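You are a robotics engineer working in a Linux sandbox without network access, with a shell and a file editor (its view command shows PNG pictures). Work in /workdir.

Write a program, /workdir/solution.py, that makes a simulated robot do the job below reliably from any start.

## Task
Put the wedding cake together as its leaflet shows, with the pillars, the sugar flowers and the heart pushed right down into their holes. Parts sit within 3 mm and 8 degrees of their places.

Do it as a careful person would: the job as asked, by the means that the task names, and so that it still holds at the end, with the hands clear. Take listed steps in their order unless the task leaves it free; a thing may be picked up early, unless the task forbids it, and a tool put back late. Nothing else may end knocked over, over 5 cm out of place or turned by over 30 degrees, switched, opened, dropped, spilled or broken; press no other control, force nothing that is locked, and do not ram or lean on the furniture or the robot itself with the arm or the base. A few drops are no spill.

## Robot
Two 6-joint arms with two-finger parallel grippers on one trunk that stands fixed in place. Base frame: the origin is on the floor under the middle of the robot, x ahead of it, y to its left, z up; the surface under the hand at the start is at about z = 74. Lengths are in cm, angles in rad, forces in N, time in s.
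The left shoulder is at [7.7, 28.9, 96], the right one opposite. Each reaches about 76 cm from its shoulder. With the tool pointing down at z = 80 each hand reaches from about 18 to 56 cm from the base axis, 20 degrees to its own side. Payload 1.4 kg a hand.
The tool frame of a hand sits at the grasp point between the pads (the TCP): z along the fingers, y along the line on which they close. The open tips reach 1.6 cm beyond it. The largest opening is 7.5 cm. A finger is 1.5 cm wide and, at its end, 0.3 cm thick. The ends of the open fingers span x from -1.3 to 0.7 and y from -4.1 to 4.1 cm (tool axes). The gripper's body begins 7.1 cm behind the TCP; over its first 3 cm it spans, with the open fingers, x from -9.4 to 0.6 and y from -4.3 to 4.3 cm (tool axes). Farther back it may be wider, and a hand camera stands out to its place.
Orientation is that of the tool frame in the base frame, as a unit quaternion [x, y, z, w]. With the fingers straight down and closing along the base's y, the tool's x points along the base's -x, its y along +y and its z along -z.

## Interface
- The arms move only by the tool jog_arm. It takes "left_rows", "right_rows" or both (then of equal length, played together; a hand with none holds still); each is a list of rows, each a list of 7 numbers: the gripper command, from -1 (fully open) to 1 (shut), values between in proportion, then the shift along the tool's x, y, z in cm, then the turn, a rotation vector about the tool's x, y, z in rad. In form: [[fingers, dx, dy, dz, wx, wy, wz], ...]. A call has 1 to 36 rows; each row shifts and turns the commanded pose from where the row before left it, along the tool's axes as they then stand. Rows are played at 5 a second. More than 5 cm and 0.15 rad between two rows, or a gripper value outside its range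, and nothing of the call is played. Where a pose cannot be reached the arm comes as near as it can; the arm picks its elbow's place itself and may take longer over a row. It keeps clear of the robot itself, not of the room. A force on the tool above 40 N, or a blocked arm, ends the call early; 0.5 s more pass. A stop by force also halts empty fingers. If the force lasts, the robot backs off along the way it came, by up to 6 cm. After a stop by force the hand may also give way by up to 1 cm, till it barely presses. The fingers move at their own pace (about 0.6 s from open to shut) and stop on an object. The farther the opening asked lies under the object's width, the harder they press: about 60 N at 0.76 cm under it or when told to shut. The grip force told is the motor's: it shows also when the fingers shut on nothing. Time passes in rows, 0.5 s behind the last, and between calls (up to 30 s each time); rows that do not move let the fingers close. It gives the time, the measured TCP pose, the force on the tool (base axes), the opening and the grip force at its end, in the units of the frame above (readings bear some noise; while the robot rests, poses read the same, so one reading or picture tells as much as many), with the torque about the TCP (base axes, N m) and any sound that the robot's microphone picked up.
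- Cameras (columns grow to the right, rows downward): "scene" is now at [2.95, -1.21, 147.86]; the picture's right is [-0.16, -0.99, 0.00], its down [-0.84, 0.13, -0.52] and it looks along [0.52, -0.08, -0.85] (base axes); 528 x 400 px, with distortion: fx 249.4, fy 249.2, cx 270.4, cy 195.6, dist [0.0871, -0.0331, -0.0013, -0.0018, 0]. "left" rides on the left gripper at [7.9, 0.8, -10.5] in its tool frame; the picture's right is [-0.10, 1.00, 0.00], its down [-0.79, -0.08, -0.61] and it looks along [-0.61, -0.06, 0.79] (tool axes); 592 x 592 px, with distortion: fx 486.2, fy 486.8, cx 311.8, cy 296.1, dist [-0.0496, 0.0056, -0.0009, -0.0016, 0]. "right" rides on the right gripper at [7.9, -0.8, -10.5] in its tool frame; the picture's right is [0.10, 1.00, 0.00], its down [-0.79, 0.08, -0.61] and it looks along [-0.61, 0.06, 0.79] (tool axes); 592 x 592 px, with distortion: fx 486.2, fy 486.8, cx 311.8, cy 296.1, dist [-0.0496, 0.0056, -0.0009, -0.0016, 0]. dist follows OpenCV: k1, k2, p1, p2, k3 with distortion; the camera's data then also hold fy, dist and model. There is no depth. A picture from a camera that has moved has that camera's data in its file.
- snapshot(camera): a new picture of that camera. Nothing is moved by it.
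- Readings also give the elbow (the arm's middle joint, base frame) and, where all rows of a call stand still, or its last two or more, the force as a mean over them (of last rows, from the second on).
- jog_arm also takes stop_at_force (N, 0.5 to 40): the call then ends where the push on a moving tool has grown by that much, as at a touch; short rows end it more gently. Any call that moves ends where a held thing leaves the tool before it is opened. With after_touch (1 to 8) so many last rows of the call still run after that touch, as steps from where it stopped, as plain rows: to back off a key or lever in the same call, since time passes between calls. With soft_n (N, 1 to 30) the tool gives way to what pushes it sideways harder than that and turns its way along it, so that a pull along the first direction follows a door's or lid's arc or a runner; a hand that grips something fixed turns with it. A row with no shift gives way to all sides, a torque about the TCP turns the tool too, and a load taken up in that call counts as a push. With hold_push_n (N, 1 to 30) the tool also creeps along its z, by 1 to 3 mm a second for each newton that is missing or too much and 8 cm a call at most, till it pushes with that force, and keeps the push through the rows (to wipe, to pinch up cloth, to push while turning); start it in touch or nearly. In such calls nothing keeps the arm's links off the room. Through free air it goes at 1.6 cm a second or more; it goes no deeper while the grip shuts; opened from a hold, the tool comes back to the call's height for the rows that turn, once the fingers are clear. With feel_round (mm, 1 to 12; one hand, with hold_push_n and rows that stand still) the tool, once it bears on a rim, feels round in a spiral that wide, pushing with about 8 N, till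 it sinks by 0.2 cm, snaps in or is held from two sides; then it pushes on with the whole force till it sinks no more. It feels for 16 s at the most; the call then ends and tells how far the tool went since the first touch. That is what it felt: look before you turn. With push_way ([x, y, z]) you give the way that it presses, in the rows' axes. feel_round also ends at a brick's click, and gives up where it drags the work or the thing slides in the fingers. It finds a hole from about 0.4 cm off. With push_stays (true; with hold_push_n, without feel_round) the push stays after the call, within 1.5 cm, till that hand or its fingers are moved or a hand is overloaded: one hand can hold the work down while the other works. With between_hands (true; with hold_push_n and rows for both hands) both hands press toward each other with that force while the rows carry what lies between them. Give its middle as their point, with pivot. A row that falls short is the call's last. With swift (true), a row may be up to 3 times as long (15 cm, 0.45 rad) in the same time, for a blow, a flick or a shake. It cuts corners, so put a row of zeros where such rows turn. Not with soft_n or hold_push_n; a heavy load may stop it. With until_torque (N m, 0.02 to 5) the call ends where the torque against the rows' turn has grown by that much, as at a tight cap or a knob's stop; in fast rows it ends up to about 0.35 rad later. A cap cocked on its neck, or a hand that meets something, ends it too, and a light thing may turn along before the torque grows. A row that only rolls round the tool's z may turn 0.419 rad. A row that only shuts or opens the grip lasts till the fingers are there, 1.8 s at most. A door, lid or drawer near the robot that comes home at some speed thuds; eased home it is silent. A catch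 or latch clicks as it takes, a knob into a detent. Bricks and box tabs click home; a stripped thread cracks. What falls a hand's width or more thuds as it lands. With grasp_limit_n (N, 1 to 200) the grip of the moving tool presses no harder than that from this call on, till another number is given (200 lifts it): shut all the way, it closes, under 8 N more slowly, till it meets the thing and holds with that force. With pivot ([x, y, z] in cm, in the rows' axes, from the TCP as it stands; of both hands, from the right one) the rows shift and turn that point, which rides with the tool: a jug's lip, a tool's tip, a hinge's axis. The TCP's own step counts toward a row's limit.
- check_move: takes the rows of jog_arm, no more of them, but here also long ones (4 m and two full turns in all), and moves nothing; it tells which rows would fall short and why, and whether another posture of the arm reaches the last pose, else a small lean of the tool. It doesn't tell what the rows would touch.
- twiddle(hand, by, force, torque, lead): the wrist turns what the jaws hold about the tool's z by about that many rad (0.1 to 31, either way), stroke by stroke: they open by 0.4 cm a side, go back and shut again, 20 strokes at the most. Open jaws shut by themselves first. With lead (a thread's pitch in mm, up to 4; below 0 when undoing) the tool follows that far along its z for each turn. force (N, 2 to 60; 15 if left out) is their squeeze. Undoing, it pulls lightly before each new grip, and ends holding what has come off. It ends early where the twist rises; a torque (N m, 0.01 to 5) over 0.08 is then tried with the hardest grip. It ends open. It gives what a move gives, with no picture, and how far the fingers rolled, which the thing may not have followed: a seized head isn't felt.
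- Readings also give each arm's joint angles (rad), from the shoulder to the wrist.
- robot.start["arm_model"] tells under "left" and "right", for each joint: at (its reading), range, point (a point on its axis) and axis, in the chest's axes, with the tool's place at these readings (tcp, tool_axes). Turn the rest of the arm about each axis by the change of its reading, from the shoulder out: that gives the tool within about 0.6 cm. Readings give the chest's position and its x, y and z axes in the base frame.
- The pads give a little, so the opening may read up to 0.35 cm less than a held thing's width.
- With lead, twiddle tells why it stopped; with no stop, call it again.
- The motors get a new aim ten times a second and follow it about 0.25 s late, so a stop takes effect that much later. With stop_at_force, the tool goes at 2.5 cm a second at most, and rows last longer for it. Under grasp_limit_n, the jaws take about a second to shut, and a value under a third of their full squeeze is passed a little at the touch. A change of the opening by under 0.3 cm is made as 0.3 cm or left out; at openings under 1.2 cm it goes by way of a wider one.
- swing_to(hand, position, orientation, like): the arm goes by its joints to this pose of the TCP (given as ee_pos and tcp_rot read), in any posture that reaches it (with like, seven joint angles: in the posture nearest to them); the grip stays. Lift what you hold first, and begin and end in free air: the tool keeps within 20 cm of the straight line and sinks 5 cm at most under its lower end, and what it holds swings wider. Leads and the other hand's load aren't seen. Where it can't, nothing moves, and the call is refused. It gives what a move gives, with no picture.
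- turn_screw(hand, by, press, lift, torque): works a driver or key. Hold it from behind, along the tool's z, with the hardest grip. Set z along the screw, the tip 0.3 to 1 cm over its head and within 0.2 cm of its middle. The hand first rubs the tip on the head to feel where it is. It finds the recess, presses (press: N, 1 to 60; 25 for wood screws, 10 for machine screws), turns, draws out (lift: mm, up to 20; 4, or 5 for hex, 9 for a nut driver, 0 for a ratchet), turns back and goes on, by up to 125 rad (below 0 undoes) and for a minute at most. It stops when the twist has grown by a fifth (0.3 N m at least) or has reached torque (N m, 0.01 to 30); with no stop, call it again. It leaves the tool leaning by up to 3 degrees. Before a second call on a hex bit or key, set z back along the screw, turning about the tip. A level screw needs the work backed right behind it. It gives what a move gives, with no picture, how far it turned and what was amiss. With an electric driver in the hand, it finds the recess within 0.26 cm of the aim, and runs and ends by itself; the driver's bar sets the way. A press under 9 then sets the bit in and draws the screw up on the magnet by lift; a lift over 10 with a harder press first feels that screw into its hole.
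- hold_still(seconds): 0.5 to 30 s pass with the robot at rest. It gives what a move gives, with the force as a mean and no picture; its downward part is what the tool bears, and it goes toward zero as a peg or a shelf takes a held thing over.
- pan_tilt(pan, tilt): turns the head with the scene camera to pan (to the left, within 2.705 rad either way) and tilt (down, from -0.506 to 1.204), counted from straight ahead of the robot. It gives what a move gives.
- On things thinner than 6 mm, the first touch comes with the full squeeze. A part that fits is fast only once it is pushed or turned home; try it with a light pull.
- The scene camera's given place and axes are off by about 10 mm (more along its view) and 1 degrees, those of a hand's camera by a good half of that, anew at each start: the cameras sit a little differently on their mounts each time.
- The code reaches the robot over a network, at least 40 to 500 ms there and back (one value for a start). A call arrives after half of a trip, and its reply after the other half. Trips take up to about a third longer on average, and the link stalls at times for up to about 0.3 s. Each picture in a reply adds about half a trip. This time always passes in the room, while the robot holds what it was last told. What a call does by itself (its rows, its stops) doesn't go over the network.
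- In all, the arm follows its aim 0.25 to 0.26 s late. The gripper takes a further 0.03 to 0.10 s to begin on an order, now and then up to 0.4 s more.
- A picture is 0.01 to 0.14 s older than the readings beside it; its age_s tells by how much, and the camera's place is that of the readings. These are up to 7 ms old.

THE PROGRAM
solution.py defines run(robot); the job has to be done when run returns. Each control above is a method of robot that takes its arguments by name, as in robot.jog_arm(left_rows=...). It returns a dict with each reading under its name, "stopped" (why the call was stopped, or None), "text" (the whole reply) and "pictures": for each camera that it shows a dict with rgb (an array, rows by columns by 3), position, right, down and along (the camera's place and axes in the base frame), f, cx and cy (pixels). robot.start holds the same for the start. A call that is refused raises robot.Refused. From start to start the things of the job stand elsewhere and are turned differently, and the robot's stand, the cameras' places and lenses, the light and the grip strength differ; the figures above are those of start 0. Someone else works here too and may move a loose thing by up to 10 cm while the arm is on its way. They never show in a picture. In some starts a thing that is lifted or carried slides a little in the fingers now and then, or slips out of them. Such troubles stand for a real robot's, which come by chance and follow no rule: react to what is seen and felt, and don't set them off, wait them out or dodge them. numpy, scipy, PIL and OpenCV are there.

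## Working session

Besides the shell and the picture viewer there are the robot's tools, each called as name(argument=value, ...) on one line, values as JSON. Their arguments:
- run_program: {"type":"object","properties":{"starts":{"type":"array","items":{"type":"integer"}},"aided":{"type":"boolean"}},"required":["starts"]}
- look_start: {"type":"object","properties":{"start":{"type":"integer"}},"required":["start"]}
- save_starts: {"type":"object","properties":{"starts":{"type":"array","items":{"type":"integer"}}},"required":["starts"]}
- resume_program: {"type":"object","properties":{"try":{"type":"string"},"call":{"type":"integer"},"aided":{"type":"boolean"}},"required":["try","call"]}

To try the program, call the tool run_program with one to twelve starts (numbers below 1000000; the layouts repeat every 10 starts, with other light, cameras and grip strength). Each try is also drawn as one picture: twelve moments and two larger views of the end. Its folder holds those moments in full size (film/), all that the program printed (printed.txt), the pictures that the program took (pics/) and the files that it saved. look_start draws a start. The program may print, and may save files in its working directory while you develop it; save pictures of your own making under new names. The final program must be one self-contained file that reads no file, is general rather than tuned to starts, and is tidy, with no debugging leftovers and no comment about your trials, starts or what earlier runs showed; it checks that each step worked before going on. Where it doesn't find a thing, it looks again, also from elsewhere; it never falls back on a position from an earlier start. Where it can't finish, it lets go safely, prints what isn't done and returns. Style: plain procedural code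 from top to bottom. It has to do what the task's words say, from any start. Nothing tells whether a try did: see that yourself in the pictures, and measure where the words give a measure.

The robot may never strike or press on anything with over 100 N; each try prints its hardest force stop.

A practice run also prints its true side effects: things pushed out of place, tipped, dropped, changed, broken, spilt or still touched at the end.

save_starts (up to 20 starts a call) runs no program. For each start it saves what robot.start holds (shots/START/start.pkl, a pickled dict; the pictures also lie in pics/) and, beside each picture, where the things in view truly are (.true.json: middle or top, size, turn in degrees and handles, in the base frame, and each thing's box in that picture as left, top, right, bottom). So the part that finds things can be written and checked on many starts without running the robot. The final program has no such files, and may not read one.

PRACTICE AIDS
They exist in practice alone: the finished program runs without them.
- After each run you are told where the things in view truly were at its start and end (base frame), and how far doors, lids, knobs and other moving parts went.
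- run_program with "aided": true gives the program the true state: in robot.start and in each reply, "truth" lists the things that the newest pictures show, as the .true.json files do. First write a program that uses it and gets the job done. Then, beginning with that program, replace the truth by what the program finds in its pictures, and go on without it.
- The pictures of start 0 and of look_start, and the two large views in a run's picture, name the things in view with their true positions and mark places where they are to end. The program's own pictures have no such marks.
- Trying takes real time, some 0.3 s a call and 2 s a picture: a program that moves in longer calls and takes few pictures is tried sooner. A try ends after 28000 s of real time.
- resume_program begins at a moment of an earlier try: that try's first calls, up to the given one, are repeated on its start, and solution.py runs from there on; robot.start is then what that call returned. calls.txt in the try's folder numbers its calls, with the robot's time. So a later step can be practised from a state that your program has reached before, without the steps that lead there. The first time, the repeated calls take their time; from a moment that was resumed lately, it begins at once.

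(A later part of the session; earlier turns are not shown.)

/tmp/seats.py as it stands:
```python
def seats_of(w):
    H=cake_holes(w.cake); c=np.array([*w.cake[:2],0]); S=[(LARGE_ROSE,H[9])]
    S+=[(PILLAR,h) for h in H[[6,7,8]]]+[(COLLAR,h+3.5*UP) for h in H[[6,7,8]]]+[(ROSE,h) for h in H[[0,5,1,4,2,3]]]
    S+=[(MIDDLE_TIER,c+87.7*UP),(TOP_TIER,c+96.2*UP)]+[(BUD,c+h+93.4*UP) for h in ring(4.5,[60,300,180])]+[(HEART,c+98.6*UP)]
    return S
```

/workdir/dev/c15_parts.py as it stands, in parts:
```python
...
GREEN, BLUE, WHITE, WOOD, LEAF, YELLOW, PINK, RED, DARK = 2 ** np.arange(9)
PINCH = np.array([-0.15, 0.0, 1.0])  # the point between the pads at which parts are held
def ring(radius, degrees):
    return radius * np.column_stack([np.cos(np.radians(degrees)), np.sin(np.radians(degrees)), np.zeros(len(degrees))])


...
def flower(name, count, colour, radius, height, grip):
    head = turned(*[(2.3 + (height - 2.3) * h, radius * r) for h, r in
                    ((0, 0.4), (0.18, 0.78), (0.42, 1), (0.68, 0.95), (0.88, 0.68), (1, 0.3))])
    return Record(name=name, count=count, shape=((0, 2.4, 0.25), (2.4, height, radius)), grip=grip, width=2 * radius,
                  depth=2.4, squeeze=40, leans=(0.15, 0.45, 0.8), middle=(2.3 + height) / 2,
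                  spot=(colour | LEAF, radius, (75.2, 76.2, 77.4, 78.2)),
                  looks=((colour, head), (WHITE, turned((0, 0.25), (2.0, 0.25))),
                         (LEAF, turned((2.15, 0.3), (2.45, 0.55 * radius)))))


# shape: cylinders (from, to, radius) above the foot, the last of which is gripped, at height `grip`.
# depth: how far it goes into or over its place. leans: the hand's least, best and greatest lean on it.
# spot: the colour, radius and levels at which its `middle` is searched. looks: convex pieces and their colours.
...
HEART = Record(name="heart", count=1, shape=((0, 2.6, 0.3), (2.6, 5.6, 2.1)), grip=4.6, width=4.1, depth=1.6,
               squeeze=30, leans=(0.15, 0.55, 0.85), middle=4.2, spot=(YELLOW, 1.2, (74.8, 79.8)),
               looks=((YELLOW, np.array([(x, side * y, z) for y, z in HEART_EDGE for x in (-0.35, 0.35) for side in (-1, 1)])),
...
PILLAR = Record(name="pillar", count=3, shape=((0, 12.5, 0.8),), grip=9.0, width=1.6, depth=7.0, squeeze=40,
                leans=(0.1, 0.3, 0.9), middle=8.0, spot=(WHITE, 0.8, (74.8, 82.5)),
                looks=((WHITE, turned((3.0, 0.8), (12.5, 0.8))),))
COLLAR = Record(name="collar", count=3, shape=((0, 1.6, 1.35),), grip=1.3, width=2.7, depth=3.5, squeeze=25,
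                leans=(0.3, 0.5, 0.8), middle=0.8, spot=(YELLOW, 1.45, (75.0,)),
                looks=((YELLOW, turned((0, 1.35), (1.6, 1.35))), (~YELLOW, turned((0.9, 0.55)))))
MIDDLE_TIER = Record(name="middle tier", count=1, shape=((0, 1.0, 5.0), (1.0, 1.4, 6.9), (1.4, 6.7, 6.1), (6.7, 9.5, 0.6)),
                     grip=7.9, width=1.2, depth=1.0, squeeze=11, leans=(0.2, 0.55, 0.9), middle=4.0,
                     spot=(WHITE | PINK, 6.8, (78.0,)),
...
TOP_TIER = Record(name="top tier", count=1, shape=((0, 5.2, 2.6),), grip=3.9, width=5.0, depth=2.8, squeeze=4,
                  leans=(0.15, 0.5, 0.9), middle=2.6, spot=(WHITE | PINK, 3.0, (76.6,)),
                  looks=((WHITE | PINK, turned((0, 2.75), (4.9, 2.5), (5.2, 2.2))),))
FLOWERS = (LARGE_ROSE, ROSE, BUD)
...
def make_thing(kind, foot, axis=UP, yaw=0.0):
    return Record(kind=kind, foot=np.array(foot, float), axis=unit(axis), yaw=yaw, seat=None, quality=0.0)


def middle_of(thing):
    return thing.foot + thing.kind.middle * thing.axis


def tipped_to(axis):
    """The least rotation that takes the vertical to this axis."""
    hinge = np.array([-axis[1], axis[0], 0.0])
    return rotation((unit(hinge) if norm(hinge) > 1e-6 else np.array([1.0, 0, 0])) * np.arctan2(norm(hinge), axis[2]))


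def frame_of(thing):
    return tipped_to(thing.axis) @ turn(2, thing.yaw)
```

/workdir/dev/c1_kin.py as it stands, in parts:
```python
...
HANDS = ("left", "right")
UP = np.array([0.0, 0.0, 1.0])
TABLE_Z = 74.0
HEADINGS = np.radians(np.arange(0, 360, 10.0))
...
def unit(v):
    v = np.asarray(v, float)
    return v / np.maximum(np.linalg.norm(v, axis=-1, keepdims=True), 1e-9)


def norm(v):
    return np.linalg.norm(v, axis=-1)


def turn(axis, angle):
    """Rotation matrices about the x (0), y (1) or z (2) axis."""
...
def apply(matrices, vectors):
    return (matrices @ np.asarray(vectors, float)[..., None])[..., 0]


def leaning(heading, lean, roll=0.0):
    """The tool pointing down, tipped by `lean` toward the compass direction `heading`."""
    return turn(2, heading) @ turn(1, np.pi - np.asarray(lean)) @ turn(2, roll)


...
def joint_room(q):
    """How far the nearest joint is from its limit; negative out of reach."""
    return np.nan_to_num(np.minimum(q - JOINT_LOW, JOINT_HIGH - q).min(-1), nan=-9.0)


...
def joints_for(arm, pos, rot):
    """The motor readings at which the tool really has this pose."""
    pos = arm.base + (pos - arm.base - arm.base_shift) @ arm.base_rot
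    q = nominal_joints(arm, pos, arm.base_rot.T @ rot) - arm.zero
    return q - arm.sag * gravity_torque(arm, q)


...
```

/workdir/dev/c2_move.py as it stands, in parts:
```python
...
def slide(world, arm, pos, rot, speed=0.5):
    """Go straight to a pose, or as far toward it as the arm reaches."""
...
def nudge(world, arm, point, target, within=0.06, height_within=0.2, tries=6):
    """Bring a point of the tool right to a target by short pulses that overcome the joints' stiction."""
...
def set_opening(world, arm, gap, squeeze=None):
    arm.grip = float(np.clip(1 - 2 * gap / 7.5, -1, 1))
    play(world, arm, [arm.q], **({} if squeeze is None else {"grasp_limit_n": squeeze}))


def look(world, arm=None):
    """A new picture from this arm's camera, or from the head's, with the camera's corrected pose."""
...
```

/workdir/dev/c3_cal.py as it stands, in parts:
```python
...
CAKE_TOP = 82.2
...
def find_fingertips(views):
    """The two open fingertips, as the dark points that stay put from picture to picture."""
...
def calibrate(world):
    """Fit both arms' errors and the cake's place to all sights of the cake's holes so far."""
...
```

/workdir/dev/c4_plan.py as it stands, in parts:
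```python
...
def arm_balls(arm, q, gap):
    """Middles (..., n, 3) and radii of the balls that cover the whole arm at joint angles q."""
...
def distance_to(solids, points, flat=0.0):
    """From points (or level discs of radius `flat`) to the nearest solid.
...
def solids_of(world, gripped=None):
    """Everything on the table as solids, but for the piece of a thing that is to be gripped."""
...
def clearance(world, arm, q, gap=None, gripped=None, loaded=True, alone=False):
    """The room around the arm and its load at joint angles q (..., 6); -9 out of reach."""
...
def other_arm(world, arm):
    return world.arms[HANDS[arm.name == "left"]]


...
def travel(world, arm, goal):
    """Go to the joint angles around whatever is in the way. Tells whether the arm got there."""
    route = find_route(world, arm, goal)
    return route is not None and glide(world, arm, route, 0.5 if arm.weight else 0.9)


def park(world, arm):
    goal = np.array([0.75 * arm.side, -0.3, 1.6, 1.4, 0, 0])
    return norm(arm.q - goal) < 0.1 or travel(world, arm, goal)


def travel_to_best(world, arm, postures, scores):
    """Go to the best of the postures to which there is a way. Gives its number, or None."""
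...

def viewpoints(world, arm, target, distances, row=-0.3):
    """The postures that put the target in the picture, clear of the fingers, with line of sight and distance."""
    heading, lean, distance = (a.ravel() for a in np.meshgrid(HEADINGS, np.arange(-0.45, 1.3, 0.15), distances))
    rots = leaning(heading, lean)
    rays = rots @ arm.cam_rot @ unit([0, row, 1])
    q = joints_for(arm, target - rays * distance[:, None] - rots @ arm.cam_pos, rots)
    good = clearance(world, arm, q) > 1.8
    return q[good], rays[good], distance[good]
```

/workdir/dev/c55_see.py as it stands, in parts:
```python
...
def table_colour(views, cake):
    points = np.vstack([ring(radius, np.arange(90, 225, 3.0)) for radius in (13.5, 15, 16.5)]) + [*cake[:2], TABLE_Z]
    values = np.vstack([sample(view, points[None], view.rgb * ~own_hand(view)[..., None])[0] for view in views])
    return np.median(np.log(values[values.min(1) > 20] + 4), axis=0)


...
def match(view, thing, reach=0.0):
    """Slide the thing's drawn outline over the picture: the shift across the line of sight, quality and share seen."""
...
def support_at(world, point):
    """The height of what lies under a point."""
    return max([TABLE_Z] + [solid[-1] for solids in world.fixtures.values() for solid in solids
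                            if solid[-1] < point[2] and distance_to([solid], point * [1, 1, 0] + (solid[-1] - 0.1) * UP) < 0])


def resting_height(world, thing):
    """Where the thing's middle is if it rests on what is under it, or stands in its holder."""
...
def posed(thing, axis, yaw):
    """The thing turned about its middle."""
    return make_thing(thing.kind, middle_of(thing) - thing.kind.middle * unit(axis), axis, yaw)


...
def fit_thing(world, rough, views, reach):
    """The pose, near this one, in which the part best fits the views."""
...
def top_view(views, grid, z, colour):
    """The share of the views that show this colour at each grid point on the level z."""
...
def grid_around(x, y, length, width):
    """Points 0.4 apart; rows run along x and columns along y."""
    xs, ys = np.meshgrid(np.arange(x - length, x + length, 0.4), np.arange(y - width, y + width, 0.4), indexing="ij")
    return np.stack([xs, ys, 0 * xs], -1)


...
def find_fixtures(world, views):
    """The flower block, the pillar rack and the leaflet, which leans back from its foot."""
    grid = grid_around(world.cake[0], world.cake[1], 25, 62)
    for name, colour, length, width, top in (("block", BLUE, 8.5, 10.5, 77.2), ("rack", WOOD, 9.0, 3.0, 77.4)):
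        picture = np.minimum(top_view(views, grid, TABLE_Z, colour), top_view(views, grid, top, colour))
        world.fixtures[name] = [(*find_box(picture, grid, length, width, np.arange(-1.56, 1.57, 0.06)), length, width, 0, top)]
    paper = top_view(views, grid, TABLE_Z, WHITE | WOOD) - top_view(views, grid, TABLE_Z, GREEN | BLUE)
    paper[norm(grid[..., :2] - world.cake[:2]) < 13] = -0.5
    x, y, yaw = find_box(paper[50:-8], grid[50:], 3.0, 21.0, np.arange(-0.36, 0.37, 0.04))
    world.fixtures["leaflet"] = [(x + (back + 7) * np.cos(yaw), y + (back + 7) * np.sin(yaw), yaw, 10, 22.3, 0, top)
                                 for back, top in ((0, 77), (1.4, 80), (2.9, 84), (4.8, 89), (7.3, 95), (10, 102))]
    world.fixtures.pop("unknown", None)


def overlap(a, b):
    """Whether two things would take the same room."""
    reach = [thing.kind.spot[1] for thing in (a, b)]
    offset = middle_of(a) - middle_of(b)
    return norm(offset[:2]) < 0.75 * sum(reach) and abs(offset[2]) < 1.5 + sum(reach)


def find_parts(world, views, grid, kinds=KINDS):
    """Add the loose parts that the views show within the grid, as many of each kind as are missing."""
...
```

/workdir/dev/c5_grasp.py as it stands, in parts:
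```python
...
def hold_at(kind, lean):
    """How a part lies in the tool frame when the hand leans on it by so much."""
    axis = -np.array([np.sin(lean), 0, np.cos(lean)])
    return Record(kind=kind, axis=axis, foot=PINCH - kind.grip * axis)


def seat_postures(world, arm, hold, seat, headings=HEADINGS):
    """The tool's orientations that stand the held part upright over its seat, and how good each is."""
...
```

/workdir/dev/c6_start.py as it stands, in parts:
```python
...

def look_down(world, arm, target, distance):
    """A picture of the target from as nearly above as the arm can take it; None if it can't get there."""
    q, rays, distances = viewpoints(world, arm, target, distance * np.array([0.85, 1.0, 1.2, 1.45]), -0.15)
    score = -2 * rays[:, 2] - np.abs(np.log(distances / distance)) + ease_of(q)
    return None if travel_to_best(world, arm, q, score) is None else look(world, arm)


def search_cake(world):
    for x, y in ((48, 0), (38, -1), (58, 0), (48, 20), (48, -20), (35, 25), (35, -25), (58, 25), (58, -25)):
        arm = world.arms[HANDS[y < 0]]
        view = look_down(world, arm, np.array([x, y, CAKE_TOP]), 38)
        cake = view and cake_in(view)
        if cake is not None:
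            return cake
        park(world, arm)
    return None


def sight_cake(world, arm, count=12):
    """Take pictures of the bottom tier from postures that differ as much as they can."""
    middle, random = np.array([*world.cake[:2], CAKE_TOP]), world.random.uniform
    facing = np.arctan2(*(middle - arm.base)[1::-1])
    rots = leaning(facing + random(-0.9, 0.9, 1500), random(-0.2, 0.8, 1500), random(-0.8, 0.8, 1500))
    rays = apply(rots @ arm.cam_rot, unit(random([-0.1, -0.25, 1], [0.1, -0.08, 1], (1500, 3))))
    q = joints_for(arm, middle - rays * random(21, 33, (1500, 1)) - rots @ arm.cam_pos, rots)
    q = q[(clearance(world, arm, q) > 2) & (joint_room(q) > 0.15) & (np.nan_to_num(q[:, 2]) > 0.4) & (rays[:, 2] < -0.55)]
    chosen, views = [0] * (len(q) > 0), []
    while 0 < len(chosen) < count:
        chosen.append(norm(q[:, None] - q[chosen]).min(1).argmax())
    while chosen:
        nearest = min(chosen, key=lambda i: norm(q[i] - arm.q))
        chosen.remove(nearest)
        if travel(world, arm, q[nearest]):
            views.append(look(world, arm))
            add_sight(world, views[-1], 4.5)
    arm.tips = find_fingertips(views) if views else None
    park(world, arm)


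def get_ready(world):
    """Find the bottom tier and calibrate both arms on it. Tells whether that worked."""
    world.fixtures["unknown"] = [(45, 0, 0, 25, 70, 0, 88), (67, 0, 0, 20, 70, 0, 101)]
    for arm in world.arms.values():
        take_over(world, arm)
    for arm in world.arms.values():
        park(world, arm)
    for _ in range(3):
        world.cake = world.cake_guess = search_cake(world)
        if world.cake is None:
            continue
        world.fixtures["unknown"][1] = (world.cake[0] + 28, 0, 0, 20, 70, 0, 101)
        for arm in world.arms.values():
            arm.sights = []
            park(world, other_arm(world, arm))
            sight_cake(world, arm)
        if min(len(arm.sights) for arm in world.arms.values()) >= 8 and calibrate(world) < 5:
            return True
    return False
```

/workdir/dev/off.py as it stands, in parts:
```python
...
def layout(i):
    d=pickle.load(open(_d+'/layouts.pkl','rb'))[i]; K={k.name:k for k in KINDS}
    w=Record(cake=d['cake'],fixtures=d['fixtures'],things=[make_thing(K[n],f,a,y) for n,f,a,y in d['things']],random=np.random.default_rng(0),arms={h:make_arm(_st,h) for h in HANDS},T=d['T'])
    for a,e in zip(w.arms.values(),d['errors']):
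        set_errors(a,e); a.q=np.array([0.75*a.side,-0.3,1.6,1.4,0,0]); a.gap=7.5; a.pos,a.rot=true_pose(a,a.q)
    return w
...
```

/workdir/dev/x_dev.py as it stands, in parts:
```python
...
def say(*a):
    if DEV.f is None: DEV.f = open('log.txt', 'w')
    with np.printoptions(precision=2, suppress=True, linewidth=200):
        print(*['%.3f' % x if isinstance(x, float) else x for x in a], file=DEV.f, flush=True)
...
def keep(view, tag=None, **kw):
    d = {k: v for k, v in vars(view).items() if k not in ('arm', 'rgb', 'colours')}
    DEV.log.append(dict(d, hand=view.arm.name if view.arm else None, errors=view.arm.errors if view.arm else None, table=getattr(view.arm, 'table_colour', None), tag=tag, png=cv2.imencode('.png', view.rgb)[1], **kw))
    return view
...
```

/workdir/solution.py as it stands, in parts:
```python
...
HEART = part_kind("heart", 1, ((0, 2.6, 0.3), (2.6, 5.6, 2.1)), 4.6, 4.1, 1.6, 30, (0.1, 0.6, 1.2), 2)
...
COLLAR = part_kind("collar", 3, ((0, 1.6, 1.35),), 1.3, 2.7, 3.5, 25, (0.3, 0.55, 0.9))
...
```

```bash
cd /workdir; grep -l "feel_round" dev/*.py dev/old/*.py runs/*/solution.py | head; for r in runs/00[789]* runs/01* runs/02*; do echo "== $r: $(grep -h -i -c 'PECK' $r/log.txt 2>/dev/null) $(grep -h -i 'dent\|feel' $r/log.txt $r/printed.txt 2>/dev/null | head -2 | cut -c1-220)"; done; cat dev/e13.py dev/e18.py dev/e20.py
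```

```text
dev/old/e3.py
runs/007_start3/solution.py
== runs/007_start3: 0 
== runs/008_start3: 0 
== runs/009_start3: 0 
== runs/010_start3: 0 
== runs/011_start3: 0 
== runs/012_start3: 0 
== runs/013_start3: 0 
== runs/014_start3: 0 
== runs/015_start3: 0 
== runs/016_start3: 0 
== runs/017_start3: 0 
== runs/018_start3: 0 
== runs/019_start3: 0 
== runs/020_start3: 0 
== runs/021_start3: 0 
== runs/022_start3: 0 
== runs/023_start3: 0 
== runs/024_start3: 0 
== runs/025_start3: 0 
== runs/026_start3: 18 
== runs/027_start3: 7 
== runs/028_start3: 11 
== runs/029_start3:  
def run(robot):
    w, L, R = restore(robot, '006_start3'); start3(w); holes = cake_holes(w.cake); name = 'middle cake tier'
    for thing, hole in zip(w.things[:3], holes[[8, 6, 7]]): thing.foot = np.array([*hole[:2], 75.2])
    thing = w.things[6]; C = np.array([*w.cake[:2], 87.7]); say(C, w.cake, tr(w, 'cake pillar'))
    say(travel(w, R, joints_for(R, *aim_camera(R, C, 1.0, .8, 33, -.2))))
    rot0 = dev_pick(w, L, thing, .5, 3, np.array([-.7])); state(w, L, name, L.pos, 'lifted'); keep(look(w, L), 'lifted'); say(tr(w, name))
    rot = turn(2, np.radians(-90 - tr(w, name)[0]['yaw'])) @ rot0; tip = L.load.foot
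    assert travel(w, L, joints_for(L, C - rot @ tip + 2.5 * UP, rot)); slide(w, L, C - rot @ tip + .7 * UP, rot, .3)
    for k in range(2):
        t = tr(w, name)[0]; tip = (np.array(t['centre']) - 4.75 * UP - L.pos) @ L.rot; rot = turn(2, np.radians(-90 - t['yaw'])) @ L.rot
        slide(w, L, C - rot @ tip + .5 * UP, rot, .3); say(nudge(w, L, tip, C + [0, 0, .3], .06, .1)); state(w, L, name, L.pos, 'over')
    keep(look(w, L), 'over'); keep(look(w, R), 'over')
    for lim in (7, 4, 2):
        play(w, L, [L.q] * 3, grasp_limit_n=lim); state(w, L, name, C, 'limit %g' % lim); keep(look(w, R), 'lim')
    L.weight = 0; L.load = None; set_opening(w, L, 3); state(w, L, name, C, 'released'); keep(look(w, R), 'rel')
    slide(w, L, L.pos - 5 * L.rot[:, 2], rot); state(w, L, name, C, 'released'); keep(look(w, L), 'end'); keep(look(w, R), 'end')
def run(robot):
    w, L, R = restore(robot, '006_start3'); start3(w); holes = cake_holes(w.cake); name = 'sugar rose'
    thing = w.things[11]
    dev_pick(w, R, thing, .45, 5); state(w, R, name, R.pos, 'lifted'); keep(look(w, R), 'lifted')
    for hole, head in ((holes[4], .5), (holes[3], .3), (holes[5], .6)):
        rots, score = seat_postures(w, R, R.load, hole, np.array([head])); rot = rots[0]; tip = R.load.foot
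        assert travel(w, R, joints_for(R, hole - rot @ tip + 3 * UP, rot)); say(watch(w, L, hole + UP, head))
        for h in (1.5, .8, .3):
            slide(w, R, hole - rot @ tip + h * UP, rot); say(nudge(w, R, tip, hole + h * UP)); state(w, R, name, R.pos, 'hover')
            keep(look(w, R), 'hover', hole=hole, tip=tip, axis=R.load.axis); keep(look(w, L), 'hover')
        slide(w, R, R.pos + 3 * UP, rot); park(w, L)
def run(robot):
    w, L, R = restore(robot, '006_start3'); start3(w); holes = cake_holes(w.cake)
    for thing, hole in zip(w.things[:3], holes[[8, 6, 7]]): thing.foot = np.array([*hole[:2], 75.2])
    name = 'pillar collar'; collars = w.things[3:5]
    for thing, target in zip(collars, ([43.2, -1, 87.7], [50.1, -5, 87.7])):
        target = np.array(target); dev_pick(w, L, thing, .55, 5); state(w, L, name, L.pos, 'lifted')
        things = w.things; w.things = [t for t in things if norm(t.foot[:2] - target[:2]) > 1]
        rot = peck_test(w, L, R, name, .8, target, (0, .1, .15, .2, .25, .3, 0), np.arange(-1.2, 0, .2)); dev_home(w, L, R, name, target, rot, 1.5); w.things = things
```

```bash
cd /workdir; dev/o <<'E'
for i in range(10):
    w=layout(i); print(i,[(int(t['p'][0]),int(t['p'][1]),round(float(t['p'][2]),1),t.get('tilt',0)) for t in w.T if 'rose' in t['name'] and t.get('tilt',0)>5])
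E
```

```text
0 [(46, -48, 76.1, 139), (57, -33, 76.1, 140), (35, 2, 76.2, 180), (55, -38, 75.0, 69), (47, -56, 76.2, 180)]
1 [(32, -9, 75.0, 69), (52, -28, 76.0, 125), (34, -37, 76.2, 180), (50, -26, 76.1, 139)]
2 [(50, -49, 76.2, 180), (28, -50, 76.1, 139), (43, -54, 75.3, 87)]
3 [(28, -50, 75.0, 69), (32, -42, 76.1, 140)]
4 [(40, -44, 76.1, 139), (61, -32, 76.3, 159), (35, -24, 75.3, 87)]
5 [(38, -57, 75.3, 87), (31, -13, 75.4, 99)]
6 [(47, -35, 75.3, 87), (49, -29, 75.0, 69)]
7 [(50, -25, 75.3, 87)]
8 []
9 [(51, -32, 75.3, 87), (32, -45, 76.2, 180)]
```

```bash
cd /workdir; python3 - <<'E'
p='dev/c4_plan.py'; s=open(p).read()
i=s.index('def viewpoints')
s=s[:i]+'''def viewpoints(world, arm, target, near, far, rows=(-0.35, -0.2), count=9000):
    """Postures that put the target in the picture, clear of the fingers, with their lines of sight and distances."""
    random = world.random.uniform
    facing = np.arctan2(*(target - arm.base)[1::-1])
    rots = leaning(facing + random(-2.4, 2.4, count), random(-0.5, 1.6, count), random(-1.8, 1.8, count))
    rays = apply(rots @ arm.cam_rot, unit(random([-0.1, rows[0], 1], [0.1, rows[1], 1], (count, 3))))
    distances = random(near, far, count)
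    q = joints_for(arm, target - rays * distances[:, None] - rots @ arm.cam_pos, rots)
    good = np.flatnonzero((joint_room(q) > 0.08) & (rays[:, 2] < 0))[:1500]
    good = good[clearance(world, arm, q[good]) > 1.8]
    return q[good], rays[good], distances[good]


def open_view(world, arm, target, rays, without=()):
    """How widely the lines of sight to the target pass everything else, the other arm too."""
    back = np.array([1.0, 1.6, 2.3, 3, 4, 5, 6, 7, 8.5, 10, 12, 14, 17, 20])
    points = target - rays[:, None] * back[:, None]
    other = other_arm(world, arm)
    middles, radii = arm_balls(other, other.q, other.gap)
    solids = solids_of(Record(fixtures=world.fixtures, things=[t for t in world.things if not any(t is u for u in without)]))
    return np.minimum(distance_to(solids, points), (norm(points[:, :, None] - middles) - radii).min(-1)).min(-1)
'''
open(p,'w').write(s)
E
dev/o <<'E'
exec(open('/tmp/seats.py').read())
B=np.radians([20,30,40,50,60,70,80])
import time; t0=time.time()
for i in (4,7,6,5):
    w=layout(i); print('layout',i,w.cake)
    w.things=[]
    for k,s in seats_of(w):
        best=(-99,)
        for arm in w.arms.values():
            for b in B:
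                r,sc=seat_postures(w,arm,hold_at(k,b),s,HEADINGS[:1] if k is HEART else HEADINGS)
                x=sc.max()-abs(b-.5)
                if x>best[0]: best=(x,arm,b,r[sc.argmax()])
        x,A,b,r=best; W=other_arm(w,A); q0=A.q
        A.q=joints_for(A,s+1.2*UP-r@hold_at(k,b).foot,r); A.gap=k.width
        q,rays,d=viewpoints(w,W,s+.5*UP,17,32)
        vis=open_view(w,W,s+.4*UP,rays,[t for t in w.things if k in (COLLAR,) and norm(t.foot[:2]-s[:2])<1])>.25
        el=np.degrees(np.arcsin(-rays[:,2])); ok=vis&(el>14)&(el<42)
        az=(np.degrees(np.arctan2(rays[:,1],rays[:,0])-np.arctan2(r[1,2],r[0,2]))+180)%360-180
        print('  %-11s'%k.name,A.name[0],'b%d'%np.degrees(b),'hd%d'%np.degrees(np.arctan2(r[1,2],r[0,2])),'sc%.1f'%x,len(q),ok.sum(),sorted(set(int(a) for a in (az[ok]/15).round()*15)), 'dmin %.0f'%d[ok].min() if ok.any() else '')
        A.q=q0; A.gap=7.5
        w.things.append(make_thing(k,s-k.depth*UP))
print(time.time()-t0)
E
```

```text
layout 4 [57.09  0.89 -0.04]
  large rose  l b40 hd-30 sc2.0 184 81 [30, 45, 60, 75, 90, 105, 120] dmin 25
  pillar      l b50 hd0 sc1.4 79 29 [45, 60, 75, 90] dmin 25
  pillar      l b29 hd-30 sc2.0 288 126 [15, 30, 45, 60, 75, 90, 105, 120] dmin 23
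  pillar      r b40 hd29 sc2.0 240 109 [-120, -105, -90, -75, -60, -45, -30, -15] dmin 24
  collar      l b40 hd-19 sc0.7 141 47 [45, 60, 75, 90, 105, 120] dmin 25
  collar      l b29 hd-30 sc2.0 189 75 [15, 45, 60, 75, 90, 105, 120, 135] dmin 26
  collar      r b29 hd29 sc2.0 204 85 [-135, -120, -105, -90, -75, -60, -45, -30] dmin 25
  rose        l b50 hd-19 sc1.3 62 14 [90, 105, 120] dmin 26
  rose        r b50 hd9 sc1.3 53 11 [-105, -90] dmin 27
  rose        l b29 hd-30 sc1.7 121 22 [30, 45, 60, 75, 105, 120] dmin 27
  rose        r b29 hd19 sc1.8 130 26 [-120, -105, -90, -75, -60, -45, -30] dmin 27
  rose        l b29 hd-30 sc1.7 200 92 [45, 60, 75, 90, 105, 120, 135] dmin 23
  rose        r b29 hd29 sc1.8 161 77 [-135, -120, -105, -90, -75, -60, -45] dmin 25
  middle tier l b50 hd-30 sc1.8 295 125 [15, 45, 60, 75, 90, 105, 120, 135] dmin 22
  top tier    l b50 hd-30 sc1.8 247 82 [45, 60, 75, 90, 105, 120, 135] dmin 23
  rosebud     l b70 hd-80 sc0.6 417 62 [60, 75, 90, 105] dmin 24
  rosebud     r b70 hd80 sc0.6 409 56 [-180, -105, -90, -75] dmin 25
  rosebud     l b40 hd-30 sc1.3 248 82 [60, 75, 90, 105, 120, 135] dmin 24
  heart       l b59 hd0 sc1.6 76 17 [60, 75, 90] dmin 25
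layout 7 [ 50.57 -10.24  -0.  ]
  large rose  r b29 hd29 sc2.2 226 109 [-135, -120, -105, -90, -75, -60, -45, -30] dmin 24
  pillar      r b29 hd19 sc2.2 226 88 [-135, -120, -105, -90, -75, -60, -45] dmin 24
  pillar      r b29 hd29 sc2.2 306 147 [-135, -120, -105, -90, -75, -60, -45, -30, -15] dmin 20
  pillar      r b29 hd19 sc2.2 237 89 [-105, -90, -75, -60, -45, -30, -15] dmin 23
  collar      r b29 hd9 sc2.0 173 65 [-120, -105, -90, -75, -60, -45, -30] dmin 24
  collar      l b29 hd-40 sc2.1 117 57 [45, 60, 75, 90, 105, 120, 135] dmin 26
  collar      r b29 hd19 sc2.1 182 76 [-135, -120, -105, -90, -75, -60, -45, -30] dmin 27
  rose        r b29 hd50 sc1.5 302 133 [-150, -135, -120, -105, -90, -75, -60, -45] dmin 23
  rose        r b29 hd19 sc1.7 126 21 [-135, -120, -105, -90, -60, -45, -30] dmin 27
  rose        l b29 hd-30 sc1.7 87 18 [15, 45, 60, 75, 105, 120, 135] dmin 28
  rose        r b29 hd19 sc1.7 126 30 [-135, -120, -105, -90, -60, -45, -30] dmin 27
  rose        l b29 hd-40 sc1.8 76 42 [60, 75, 90, 105, 120, 135, 150] dmin 26
  rose        r b29 hd19 sc1.7 163 80 [-135, -120, -105, -90, -75, -60] dmin 23
  middle tier r b29 hd29 sc2.2 399 178 [-150, -135, -120, -105, -90, -75, -60, -45, -30] dmin 21
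  top tier    r b29 hd19 sc2.1 262 80 [-135, -120, -105, -90, -75, -60, -45, -30] dmin 25
  rosebud     l b59 hd-80 sc0.8 455 73 [-180, 60, 75, 90, 105, 180] dmin 24
  rosebud     r b50 hd80 sc0.9 387 26 [-180, -105, -90, -75, 165] dmin 24
  rosebud     r b29 hd19 sc1.5 233 89 [-135, -120, -105, -90, -75, -60, -45, -30, -15] dmin 24
  heart       r b40 hd0 sc1.9 173 64 [-105, -90, -75, -60, -45, -30, -15] dmin 23
layout 6 [48.72  6.12 -0.  ]
  large rose  r b29 hd40 sc2.2 141 86 [-135, -120, -105, -90, -75, -60, -45] dmin 23
  pillar      l b29 hd-30 sc2.2 225 98 [60, 75, 90, 105, 120] dmin 23
  pillar      l b29 hd-30 sc2.2 241 127 [30, 45, 60, 75, 90, 105, 120] dmin 22
  pillar      r b29 hd40 sc2.2 170 98 [-120, -105, -90, -75, -60, -45, -30] dmin 22
  collar      l b29 hd-19 sc2.0 186 85 [30, 45, 60, 75, 90, 105, 120] dmin 24
  collar      l b29 hd-30 sc2.0 241 115 [45, 60, 75, 90, 105, 120, 135, 150] dmin 24
  collar      r b29 hd40 sc2.0 192 98 [-150, -135, -120, -105, -90, -75, -60, -45] dmin 24
  rose        l b29 hd-19 sc1.7 102 19 [30, 60, 90, 105] dmin 26
  rose        l b29 hd-50 sc1.5 229 126 [30, 60, 75, 90, 105, 120, 135] dmin 23
  rose        l b29 hd-19 sc1.8 134 34 [15, 45, 60, 90, 105, 120, 135] dmin 28
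  rose        r b29 hd29 sc1.7 145 50 [-135, -120, -105, -75, -60, -45, -30] dmin 24
  rose        l b29 hd-30 sc1.8 176 102 [30, 45, 60, 75, 90, 105, 120, 135, 150] dmin 23
  rose        l b29 hd-40 sc1.8 149 80 [60, 75, 90, 105, 120, 135, 150] dmin 24
  middle tier l b29 hd-30 sc2.2 393 190 [30, 45, 60, 75, 90, 105, 120, 135] dmin 21
  top tier    l b29 hd-30 sc2.1 345 129 [30, 45, 60, 75, 90, 105, 120, 135] dmin 24
  rosebud     l b40 hd-80 sc1.1 442 51 [-180, -165, 75, 90, 105] dmin 23
  rosebud     r b50 hd80 sc1.0 484 52 [-105, -90, -75, -60, 180] dmin 24
  rosebud     l b29 hd-19 sc1.5 297 120 [30, 45, 60, 75, 90, 105, 120, 135] dmin 22
  heart       l b40 hd0 sc1.9 178 69 [15, 30, 45, 60, 75, 90, 105] dmin 24
layout 5 [40.48 -5.08 -0.01]
  large rose  r b29 hd40 sc2.2 120 69 [-150, -135, -120, -105, -90, -75, -60] dmin 24
  pillar      l b29 hd-30 sc2.1 85 47 [60, 75, 90, 105, 120, 135] dmin 25
  pillar      l b29 hd-40 sc2.2 80 41 [60, 75, 90, 105, 120, 135] dmin 24
  pillar      r b29 hd40 sc2.2 144 63 [-135, -120, -105, -90, -75, -60] dmin 24
  collar      l b29 hd-19 sc2.0 80 41 [45, 60, 75, 90, 105, 120, 135] dmin 26
  collar      l b29 hd-40 sc2.0 107 68 [45, 60, 75, 90, 105, 120, 135, 150] dmin 24
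  collar      r b29 hd40 sc2.0 197 101 [-165, -150, -135, -120, -105, -90, -75, -60, -45] dmin 24
  rose        l b29 hd-40 sc1.7 85 19 [45, 60, 120, 135] dmin 25
  rose        r b29 hd29 sc1.7 175 36 [-135, -120, -105, -75, -60, -45] dmin 27
  rose        l b29 hd-40 sc1.7 57 18 [75, 90, 120, 135, 150] dmin 28
  rose        l b29 hd-50 sc1.7 49 29 [45, 90, 105, 120, 135, 150] dmin 24
  rose        l b29 hd-50 sc1.7 53 37 [60, 75, 90, 105, 120, 135, 150, 165] dmin 25
  rose        r b29 hd40 sc1.7 96 62 [-150, -135, -120, -105, -90, -75] dmin 23
  middle tier r b29 hd40 sc2.2 288 173 [-150, -135, -120, -105, -90, -75, -60, -45, -30] dmin 22
  top tier    r b29 hd40 sc2.2 351 147 [-150, -135, -120, -105, -90, -75, -60, -45] dmin 23
  rosebud     r b20 hd59 sc1.3 337 151 [-165, -150, -135, -120, -105, -90, -75, -60, -45] dmin 23
  rosebud     r b29 hd90 sc1.3 364 30 [-105, -90, -75, 165] dmin 24
  rosebud     r b29 hd19 sc1.5 214 102 [-120, -105, -90, -75, -60, -45, -30] dmin 24
  heart       r b29 hd0 sc2.0 215 84 [-105, -90, -75, -60, -45, -30, -15] dmin 23
25.604196786880493
```

```bash
cd /workdir; mv dev/e1[1-9].py dev/e2[0-3].py dev/old/; cp dev/x_dev.py dev/old/x_dev2.py
python3 - <<'E'
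p='dev/c6_start.py'; s=open(p).read()
a=s.index('def look_down'); b=s.index('def search_cake')
s=s[:a]+'''def look_down(world, target, distance):
    """A picture of the target from as nearly above as the nearer arm can take it; None if it can't get there."""
    arm = world.arms[HANDS[int(target[1] < 0)]]
    park(world, other_arm(world, arm))
    q, rays, distances = viewpoints(world, arm, np.array(target), 0.85 * distance, 1.4 * distance, (-0.2, -0.1))
    scores = -2 * rays[:, 2] - np.abs(np.log(distances / distance)) + ease_of(q) - 0.2 * norm(q[:, 4:])
    return None if travel_to_best(world, arm, q, scores) is None else look(world, arm)


'''+s[b:]
s=s.replace('''        arm = world.arms[HANDS[y < 0]]
        view = look_down(world, arm, np.array([x, y, CAKE_TOP]), 38)
''','''        view = look_down(world, (x, y, CAKE_TOP), 38)
''').replace('''            return cake
        park(world, arm)
''','''            return cake
''').replace('''    arm.tips = find_fingertips(views) if views else None
    park(world, arm)
''','''    if views:
        arm.tips, arm.table_colour = find_fingertips(views), table_colour(views, world.cake)
''').replace('''calibrate(world) < 5:
            return True''','''calibrate(world) < 5:
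            world.fixtures["cake"] = [(*world.cake, 0, 0, 9.9, CAKE_TOP), (*world.cake, 0, 0, 12, 75.2)]
            return True''')
s+='''

def scan(world, places, distance):
    views = [look_down(world, (x, y, TABLE_Z + 2), distance) for x, y in places]
    return [view for view in views if view]


def sweep(world, xs, ys, distance):
    """Pictures of the table on both sides of the cake, row by row."""
    return scan(world, [world.cake[:2] + [x, side * y] for side in (-1, 1) for row, y in enumerate(ys)
                        for x in xs[::(-1) ** row]], distance)


def survey(world):
    """Find the table's extent, the fixtures and the parts."""
    views = sweep(world, (-13, 5), (9, 22, 36, 48), 38)
    find_fixtures(world, views)
    views += sweep(world, (-16, -3, 9), (15, 31, 47), 32)
    grid = grid_around(*world.cake[:2], 25, 62)
    world.table = cv2.convexHull(np.float32(grid[cv2.blur(top_view(views, grid, TABLE_Z, GREEN), (7, 7)) > 0.7][:, :2]))
    del world.fixtures["unknown"]
    find_parts(world, views, grid)


def find_again(world, kind, near=None):
    """Search for parts of a kind: round the place where one was last seen, then all over the table."""
    if near is not None:
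        places = np.maximum(near[:2] + ring(7, (45, 135, 225, 315))[:, :2], [22, -99])
        find_parts(world, scan(world, places, 32), grid_around(*near[:2], 16, 16))
    if sum(thing.kind is kind for thing in world.things) < kind.count:
        shift = world.random.uniform(-3, 3)
        views = sweep(world, np.array([-16, -3, 10]) + shift, np.array([5, 17, 29, 41, 53]) + shift, 32)
        find_parts(world, views, grid_around(*world.cake[:2], 25, 62))
'''
open(p,'w').write(s)
p='dev/c55_see.py'; s=open(p).read()
s=s.replace('''    world.fixtures.pop("unknown", None)
''','''    world.fixtures["unknown"] = [(45, 0, 0, 30, 70, 0, 87)]
''')
s=s.replace('''    grid = grid_around(world.cake[0], world.cake[1], 25, 62)''','''    grid = grid_around(*world.cake[:2], 25, 62)''')
open(p,'w').write(s)
E
cat > dev/c5_grasp.py <<'E'


# ---------------------------------------------------------------- choosing postures

SEAT_LEANS = np.radians(np.arange(10, 81, 10.0))


def open_gap(kind):
    return min(kind.width + 1.4, 7.5)


def ease_of(q):
    """A preference for postures away from the joints' limits and from the stretched arm."""
    return np.minimum(joint_room(q), 0.3) + np.minimum(np.nan_to_num(q[..., 2]), 0.7) \
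        - 0.1 * np.nan_to_num(np.abs(q[..., 4:])).sum(-1)


def rate(world, arm, pos, rot, steps, gripped=None):
    """How good many tool poses are over steps of (rise, way back along the fingers, opening); -9 if they won't do."""
    room = np.full(len(pos), 9.0)
    for rise, back, gap in steps:
        live = room > -0.1
        q = joints_for(arm, pos[live] + rise * UP - back * rot[live, :, 2], rot[live])
        room[live] = np.minimum(room[live], clearance(world, arm, q, gap, gripped, loaded=False, alone=True))
    return np.where(room > -0.1, 2 * np.minimum(room, 0.6) + ease_of(joints_for(arm, pos, rot)), -9)


def hold_at(kind, lean):
    """How a part lies in the tool frame when the hand leans on it by so much."""
    axis = -np.array([np.sin(lean), 0, np.cos(lean)])
    return Record(kind=kind, axis=axis, foot=PINCH - kind.grip * axis)


def standing(hold, headings):
    """The tool's orientations in which the held part stands upright."""
    return turn(2, headings) @ tipped_to(hold.axis * [-1, 1, -1]).T @ turn(1, np.pi)


def seat_postures(world, arm, hold, seat):
    """The tool's orientations that stand the held part over its seat, and how good each is."""
    kind, rots = hold.kind, standing(hold, seat.headings)
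    steps = ((-kind.depth, 0, kind.width + 0.6), (-kind.depth / 2, 0, kind.width), (0, 0, kind.width),
             (2.2, 0, kind.width), (-kind.depth, 3.5, kind.width + 0.6))
    return rots, rate(world, arm, seat.point - rots @ hold.foot, rots, steps)


def seat_merits(world, seat):
    """For each hand, how good each of the leans on the part is for this seat."""
    kind = seat.kind
    return {hand: np.array([seat_postures(world, arm, hold_at(kind, lean), seat)[1].max() for lean in SEAT_LEANS])
            - 0.8 * np.abs(SEAT_LEANS - kind.lean) for hand, arm in world.arms.items()}


def grasp_postures(world, arm, thing, leans):
    """The tool's orientations (leans, headings) for gripping a part across its axis, and how good each is."""
    kind = thing.kind
    rots = frame_of(thing) @ leaning(kind.headings, leans[:, None])
    flat = rots.reshape(-1, 3, 3)
    gap = open_gap(kind)
    steps = ((0, 0, gap), (0, 2, gap), (0, 4.5, gap), (lift_for(world, thing), 0, kind.width))
    scores = rate(world, arm, grip_point(thing) - flat @ PINCH, flat, steps, thing)
    return rots, scores.reshape(rots.shape[:2]) - np.abs(rots[..., 2, 1])


def grip_point(thing):
    return thing.foot + thing.kind.grip * thing.axis


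def lift_for(world, thing):
    """How far the thing has to be lifted to come clear of its holder."""
    return 1.5 + max(support_at(world, grip_point(thing) + UP) - thing.foot[2], 0)


def best_grasp(world, thing, merits, leans=SEAT_LEANS):
    """The best way to grip the thing, given each hand's merit at each lean: its score, arm and orientation."""
    best = Record(score=-9.0, thing=thing)
    for hand, merit in merits.items():
        if merit.max() > -4:
            rots, scores = grasp_postures(world, world.arms[hand], thing, leans[merit > -4])
            scores = scores + merit[merit > -4, None]
            if scores.max() > best.score:
                best = Record(score=scores.max(), thing=thing, arm=world.arms[hand], rot=rots.reshape(-1, 3, 3)[scores.argmax()])
    return best
E
python3 - <<'E'
p='/workdir/dev/c15_parts.py'; s=open(p).read()
s=s.replace("squeeze=40, leans=(0.15, 0.45, 0.8), middle=(2.3 + height) / 2,","squeeze=40, lean=0.5, headings=HEADINGS, middle=(2.3 + height) / 2,")
s=s.replace("leans=(0.15, 0.55, 0.85), middle=4.2,","lean=0.55, headings=HEADINGS[::18], middle=4.2,")
s=s.replace("leans=(0.1, 0.3, 0.9),","lean=0.3, headings=HEADINGS,").replace("leans=(0.3, 0.5, 0.8),","lean=0.5, headings=HEADINGS,")
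s=s.replace("leans=(0.2, 0.55, 0.9),","lean=0.6, headings=HEADINGS[3::6],").replace("leans=(0.15, 0.5, 0.9),","lean=0.5, headings=HEADINGS,")
s=s.replace("leans: the hand's least, best and greatest lean on it.","lean, headings: how the hand best leans on it, and from which sides.")
open(p,'w').write(s)
E
cat > dev/c8_fetch.py <<'E'


# ---------------------------------------------------------------- fetching a part

ANY_LEANS = np.radians(np.arange(-170, 181, 10.0))
LYING = 1.2  # the tilt of a flower that rests on its head and the end of its stem


def forget(world, thing):
    world.things = [other for other in world.things if other is not thing]


def look_round(world, arm, target, distance, count, without=(), steepness=0.8):
    """Pictures of the target from sides that differ as much as they can."""
    park(world, other_arm(world, arm))
    q, rays, distances = viewpoints(world, arm, target, distance, distance + 12)
    scores = 2 * np.minimum(open_view(world, arm, target, rays, without), 0.8) - 0.07 * distances + 0.5 * ease_of(q) \
        - 2 * np.abs(rays[:, 2] + steepness) + 3
    views = []
    while len(views) < count:
        best = travel_to_best(world, arm, q, scores - 0.2 * norm(q - arm.q))
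        if best is None:
            break
        views.append(look(world, arm))
        scores -= 3 * np.exp(-(norm(rays - rays[best]) / 0.55) ** 2)
    return views


def inspect(world, arm, thing):
    """Look closely at how a part lies. Gives it as it is now, or None if it isn't there."""
    arm.grip = -1.0
    views = look_round(world, arm, middle_of(thing), 18 + 1.5 * thing.kind.spot[1], 3, [thing])
    forget(world, thing)
    seen = fit_thing(world, make_thing(thing.kind, thing.foot, thing.axis, thing.yaw), views, 2.0) if views else None
    for v in views: keep(v, 'inspect', thing=dev_thing(seen))  #D
    say('  inspect', arm.name, dev_thing(seen), 'was', middle_of(thing), dev_truth(world, seen))  #D
    if not seen or seen.quality < 0.3 or any(overlap(seen, other) for other in world.things):
        return None
    world.things.append(seen)
    return seen


def holds(arm):
    """Whether the fingers are stopped at about the width of their load."""
    return 0.62 * arm.load.kind.width - 0.25 < arm.gap < 1.15 * arm.load.kind.width + 0.3


def let_go(world, arm, extra=1.0):
    """Open the fingers a little and draw back along them."""
    arm.load, arm.weight = None, 0.0
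    set_opening(world, arm, arm.gap + extra)
    slide(world, arm, arm.pos - 4.5 * arm.rot[:, 2], arm.rot, 0.35)


def grip(world, arm, thing, rot):
    """Take the part and lift it clear. Tells whether the hand holds it."""
    kind = thing.kind
    arm.grip = 1 - open_gap(kind) / 3.75
    if not travel(world, arm, joints_for(arm, grip_point(thing) - rot @ PINCH - 4.5 * rot[:, 2], rot)):
        say('  no route')  #D
        return False
    for back in (2.0, 0.0):
        view = look(world, arm)
        shift, quality, _ = match(view, thing, 1.0)
        keep(view, 'last', thing=dev_thing(thing)); say('  last look', shift, quality, _)  #D
        if quality < 0.25 and back:
            return False
        thing.foot = thing.foot + shift * (quality > 0.25)
        slide(world, arm, grip_point(thing) - rot @ PINCH - back * rot[:, 2], rot, 0.25)
    nudge(world, arm, PINCH, grip_point(thing), 0.12, 0.15, 3)
    say('  at grip', arm.pos + arm.rot @ PINCH - grip_point(thing), arm.force)  #D
    set_opening(world, arm, 0, kind.squeeze)
    arm.load = Record(kind=kind, foot=(thing.foot - arm.pos) @ arm.rot * [1, 0, 1], axis=unit(thing.axis @ arm.rot * [1, 0, 1]))
    if holds(arm):
        slide(world, arm, arm.pos + lift_for(world, thing) * UP, arm.rot, 0.25)
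    keep(look(world, arm), 'lifted'); say('  lifted gap', arm.gap, 'lean', np.arctan2(-arm.load.axis[0], -arm.load.axis[2]), 'pinch', arm.load.foot + kind.grip * arm.load.axis, dev_truth(world, thing))  #D
    if holds(arm):
        forget(world, thing)
        return True
    let_go(world, arm, open_gap(kind) - arm.gap)
    return False


def free_spots(world, room):
    """Places on the table with so much room round them, spread over it."""
    points = grid_around(*world.cake[:2], 24, 55)[::3, ::3].reshape(-1, 3) + TABLE_Z * UP
    inside = np.array([cv2.pointPolygonTest(world.table, tuple(point[:2]), True) for point in points])
    solids = [(*solid[:-1], 999) for solid in solids_of(world)]
    spare = np.minimum(distance_to(solids, points + 200 * UP), inside + 1)
    spare -= 0.03 * norm(points[:, :2] - [36, 0])
    spots = []
    while len(spots) < 10 and spare.max() > room - 1.5:
        spots.append(points[spare.argmax()])
        spare[norm(points - spots[-1]) < 8] = 0
    return spots


def lay_down(world, arm, merits):
    """Put the held part on the table so that it can be taken in a better way. Gives it as it should lie."""
    load, kind = arm.load, arm.load.kind
    headings, leans = (a.ravel() for a in np.meshgrid(HEADINGS[::2], np.radians(np.arange(-50, 66, 5.0))))
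    rots = leaning(headings, leans) if kind in (*FLOWERS, HEART) else standing(load, HEADINGS)
    axes = rots @ load.axis
    rest = {HEART.name: np.pi / 2}.get(kind.name, LYING * (kind in FLOWERS))
    tilts = np.arccos(axes[:, 2].clip(-1, 1))
    points = np.vstack([points for _, points in kind.looks] + [0 * UP]) - kind.middle * UP
    heights = 0.15 - np.array([(points @ tipped_to(axis)[2]).min() for axis in axes])
    middle, options = load.foot + kind.middle * load.axis, []
    for spot in free_spots(world, kind.spot[1] + 3):
        pos = spot + heights[:, None] * UP - rots @ middle
        steps = ((0, 0, kind.width + 1.5), (3, 0, kind.width), (0, 4.5, kind.width + 1.5))
        scores = 0.3 * rate(world, arm, pos, rots, steps) - 3 * np.abs(tilts - rest + 0.1 * (kind in FLOWERS))
        scores[rate(world, arm, pos, rots, steps) < 0.8] = -99
        for _ in range(6 if rest else 1):
            best = scores.argmax()
            if scores[best] < -50:
                break
            way = unit(axes[best] * [1, 1, 0])
            thing = posed(make_thing(kind, spot), np.sin(rest) * way + np.cos(rest) * UP, np.arctan2(way[1], way[0]))
            thing.foot[2] += resting_height(world, thing) - middle_of(thing)[2]
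            options.append((scores[best] + max(best_grasp(world, thing, merits).score, -2), thing, pos[best], rots[best]))
            scores[unit(axes * [1, 1, 0]) @ way > 0.8] = -99
    if options:
        scores, things, pos, rots = zip(*options)
        best = travel_to_best(world, arm, joints_for(arm, np.array(pos) + 3 * UP, np.array(rots)), np.array(scores) - max(scores))
        if best is not None:
            slide(world, arm, pos[best] + 0.5 * UP, rots[best], 0.3)
            nudge(world, arm, 0 * UP, pos[best], 0.4, 0.12, 3)
            say('  lay down', dev_thing(things[best]), 'score', scores[best], 'tilt', np.degrees(np.arccos((rots[best] @ load.axis)[2])), 'n', len(options), arm.pos - pos[best])  #D
            let_go(world, arm, 1.5)
            world.things.append(things[best])
            return things[best]
    say('  NO LAY DOWN', len(options))  #D
    return None


def plan_fetch(world, things, merits):
    """The best grip on any of these parts: one that leads to the seat, or else one for laying it down anew."""
    plan = max((best_grasp(world, thing, merits) for thing in things), key=lambda plan: plan.score)
    plan.direct = plan.score > 0
    if not plan.direct:
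        kind = things[0].kind
        slant = np.abs(ANY_LEANS - LYING * (kind in FLOWERS) - 0.15)
        slant = np.minimum(slant, np.abs(ANY_LEANS + LYING - 0.15))
        merit = 3 - 1.5 * np.maximum(slant - 0.65, 0)
        other = max((best_grasp(world, thing, dict.fromkeys(HANDS, merit), ANY_LEANS) for thing in things), key=lambda plan: plan.score)
        if other.score > 0:
            other.direct = False
            return other
        plan.direct = True
    return plan


def fetch(world, seat):
    """Get a part for the seat into a hand that can put it there. Gives that arm, or None."""
    kind, merits = seat.kind, seat_merits(world, seat)
    say('FETCH', kind.name, seat.point, {h: m.round(1) for h, m in merits.items()})  #D
    for _ in range(9):
        things = [thing for thing in world.things if thing.kind is kind and not thing.seat]
        if not things:
            find_again(world, kind)
            continue
        plan = plan_fetch(world, things, merits)
        arm = plan.arm if plan.score > -4 else world.arms[HANDS[int(plan.thing.foot[1] < 0)]]
        thing = inspect(world, arm, plan.thing)
        if not thing:
            find_again(world, kind, middle_of(plan.thing))
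            continue
        plan = plan_fetch(world, [thing], merits)
        say('  plan', plan.score, plan.direct, plan.score > -4 and plan.arm.name, 't', world.reply['time_s'])  #D
        if plan.score > -4 and park(world, other_arm(world, plan.arm)) and grip(world, plan.arm, thing, plan.rot):
            if plan.direct:
                return plan.arm
            lay_down(world, plan.arm, merits)
    return None
E
```

```text
(no output)
```

```bash
cd /workdir; head -5 runs/032_start20/calls.txt | cut -c1-200; tail -2 runs/032_start20/calls.txt | cut -c1-200; head -3 runs/028_start3/calls.txt | cut -c1-200; grep -h "^   m" runs/028_start3/log.txt runs/027_start3/log.txt | cut -c1-170 | sed -n '1,6p;20,24p'; grep -h PECK runs/026_start3/log.txt runs/027_start3/log.txt | cut -c1-170 | head -12
```

```text
1 0.9 s swing_to
2 1.9 s swing_to
3 5.8 s jog_arm
4 8.9 s jog_arm
5 12.9 s jog_arm
91 190.7 s snapshot
92 197.8 s jog_arm
1 2.8 s jog_arm
2 4.8 s jog_arm
3 8.3 s jog_arm
PECK off [-0. -0.  0.] aim [-0.02 -0.01  0.  ] 0.030 tip [-0.1  -0.01 -0.56] IN [ 0.32 48.15 -1.27 -3.39 -1.14  1.09] [ 1.  -1.1  0.3]
PECK off [-0.01  0.1   0.  ] aim [0.03 0.05 0.  ] 0.060 tip [-0.11 -0.   -0.46] IN [-0.25 39.59  3.27 -3.22  1.08 -0.24] [-1.6 -0.1  1.3]
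PECK off [0.15 0.04 0.  ] aim [0.14 0.03 0.  ] 0.140 tip [-0.04 -0.05 -0.48] IN [-0.76 43.69  0.24  1.21 -2.83 -1.62] [-1.2 -1.5 -0.7]
PECK off [0.2  0.02 0.  ] aim [0.13 0.05 0.  ] 0.140 tip [ 0.02 -0.05 -0.38] IN [ 0.65 29.65  1.29  0.18  0.59  1.21] [-3.1 -1.6  0.9]
PECK off [ 0.1  -0.23  0.  ] aim [0.17 0.01 0.  ] 0.170 tip [ 0.12 -0.18 -0.21] out [ 2.26 28.83 -2.43 -1.01  3.93 -0.19] [-1.9 -1.   1.4]
PECK off [ 0. -0.  0.] aim [0.08 0.1  0.  ] 0.130 tip [-0.19 -0.06 -0.64] IN [ 1.1  39.99  0.   -6.83  0.18 -0.63] [-1.7 -0.6 -0.4]
PECK off [-0. -0.  0.] aim [-0.03 -0.05  0.  ] 0.050 tip [-0.15 -0.14 -0.6 ] IN [-0.5  54.03 -0.54 -2.64 -0.99  0.64] [-2.4 -0.9  0.8]
PECK off [-0.01 -0.1   0.  ] aim [-0.06 -0.13  0.  ] 0.140 tip [-0.15 -0.17 -0.59] IN [ 0.27 42.48  2.1  -7.81 -1.28 -1.94] [-1.3 -0.2  1. ]
PECK off [-0.14 -0.04  0.  ] aim [-0.17 -0.03  0.  ] 0.180 tip [-0.21 -0.05 -0.55] IN [ 1.23 45.17 -0.23 -6.7   1.63  0.16] [-0.8  0.1  0.1]
PECK off [ 0.18 -0.08  0.  ] aim [ 0.19 -0.1   0.  ] 0.210 tip [ 0.24 -0.04 -0.14] out [ 1.53 37.25 -2.09 -2.24  1.77 -0.14] [-1.8 -0.3  1.7]
PECK off [ 0.1  -0.23  0.  ] aim [ 0.18 -0.32  0.  ] 0.370 tip [-0.11 -0.21 -0.84] IN [ 1.76 48.64  1.94 -8.74 -0.79  0.07] [-0.4 -0.1 -0.5]
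PECK off [0. 0. 0.] aim [-0.04 -0.04  0.  ] 0.060 tip [-0.28 -0.19 -0.72] IN [-0.29 49.22  0.4  -6.28 -2.46 -1.75] [-1.3 -0.5 -1.1]
```

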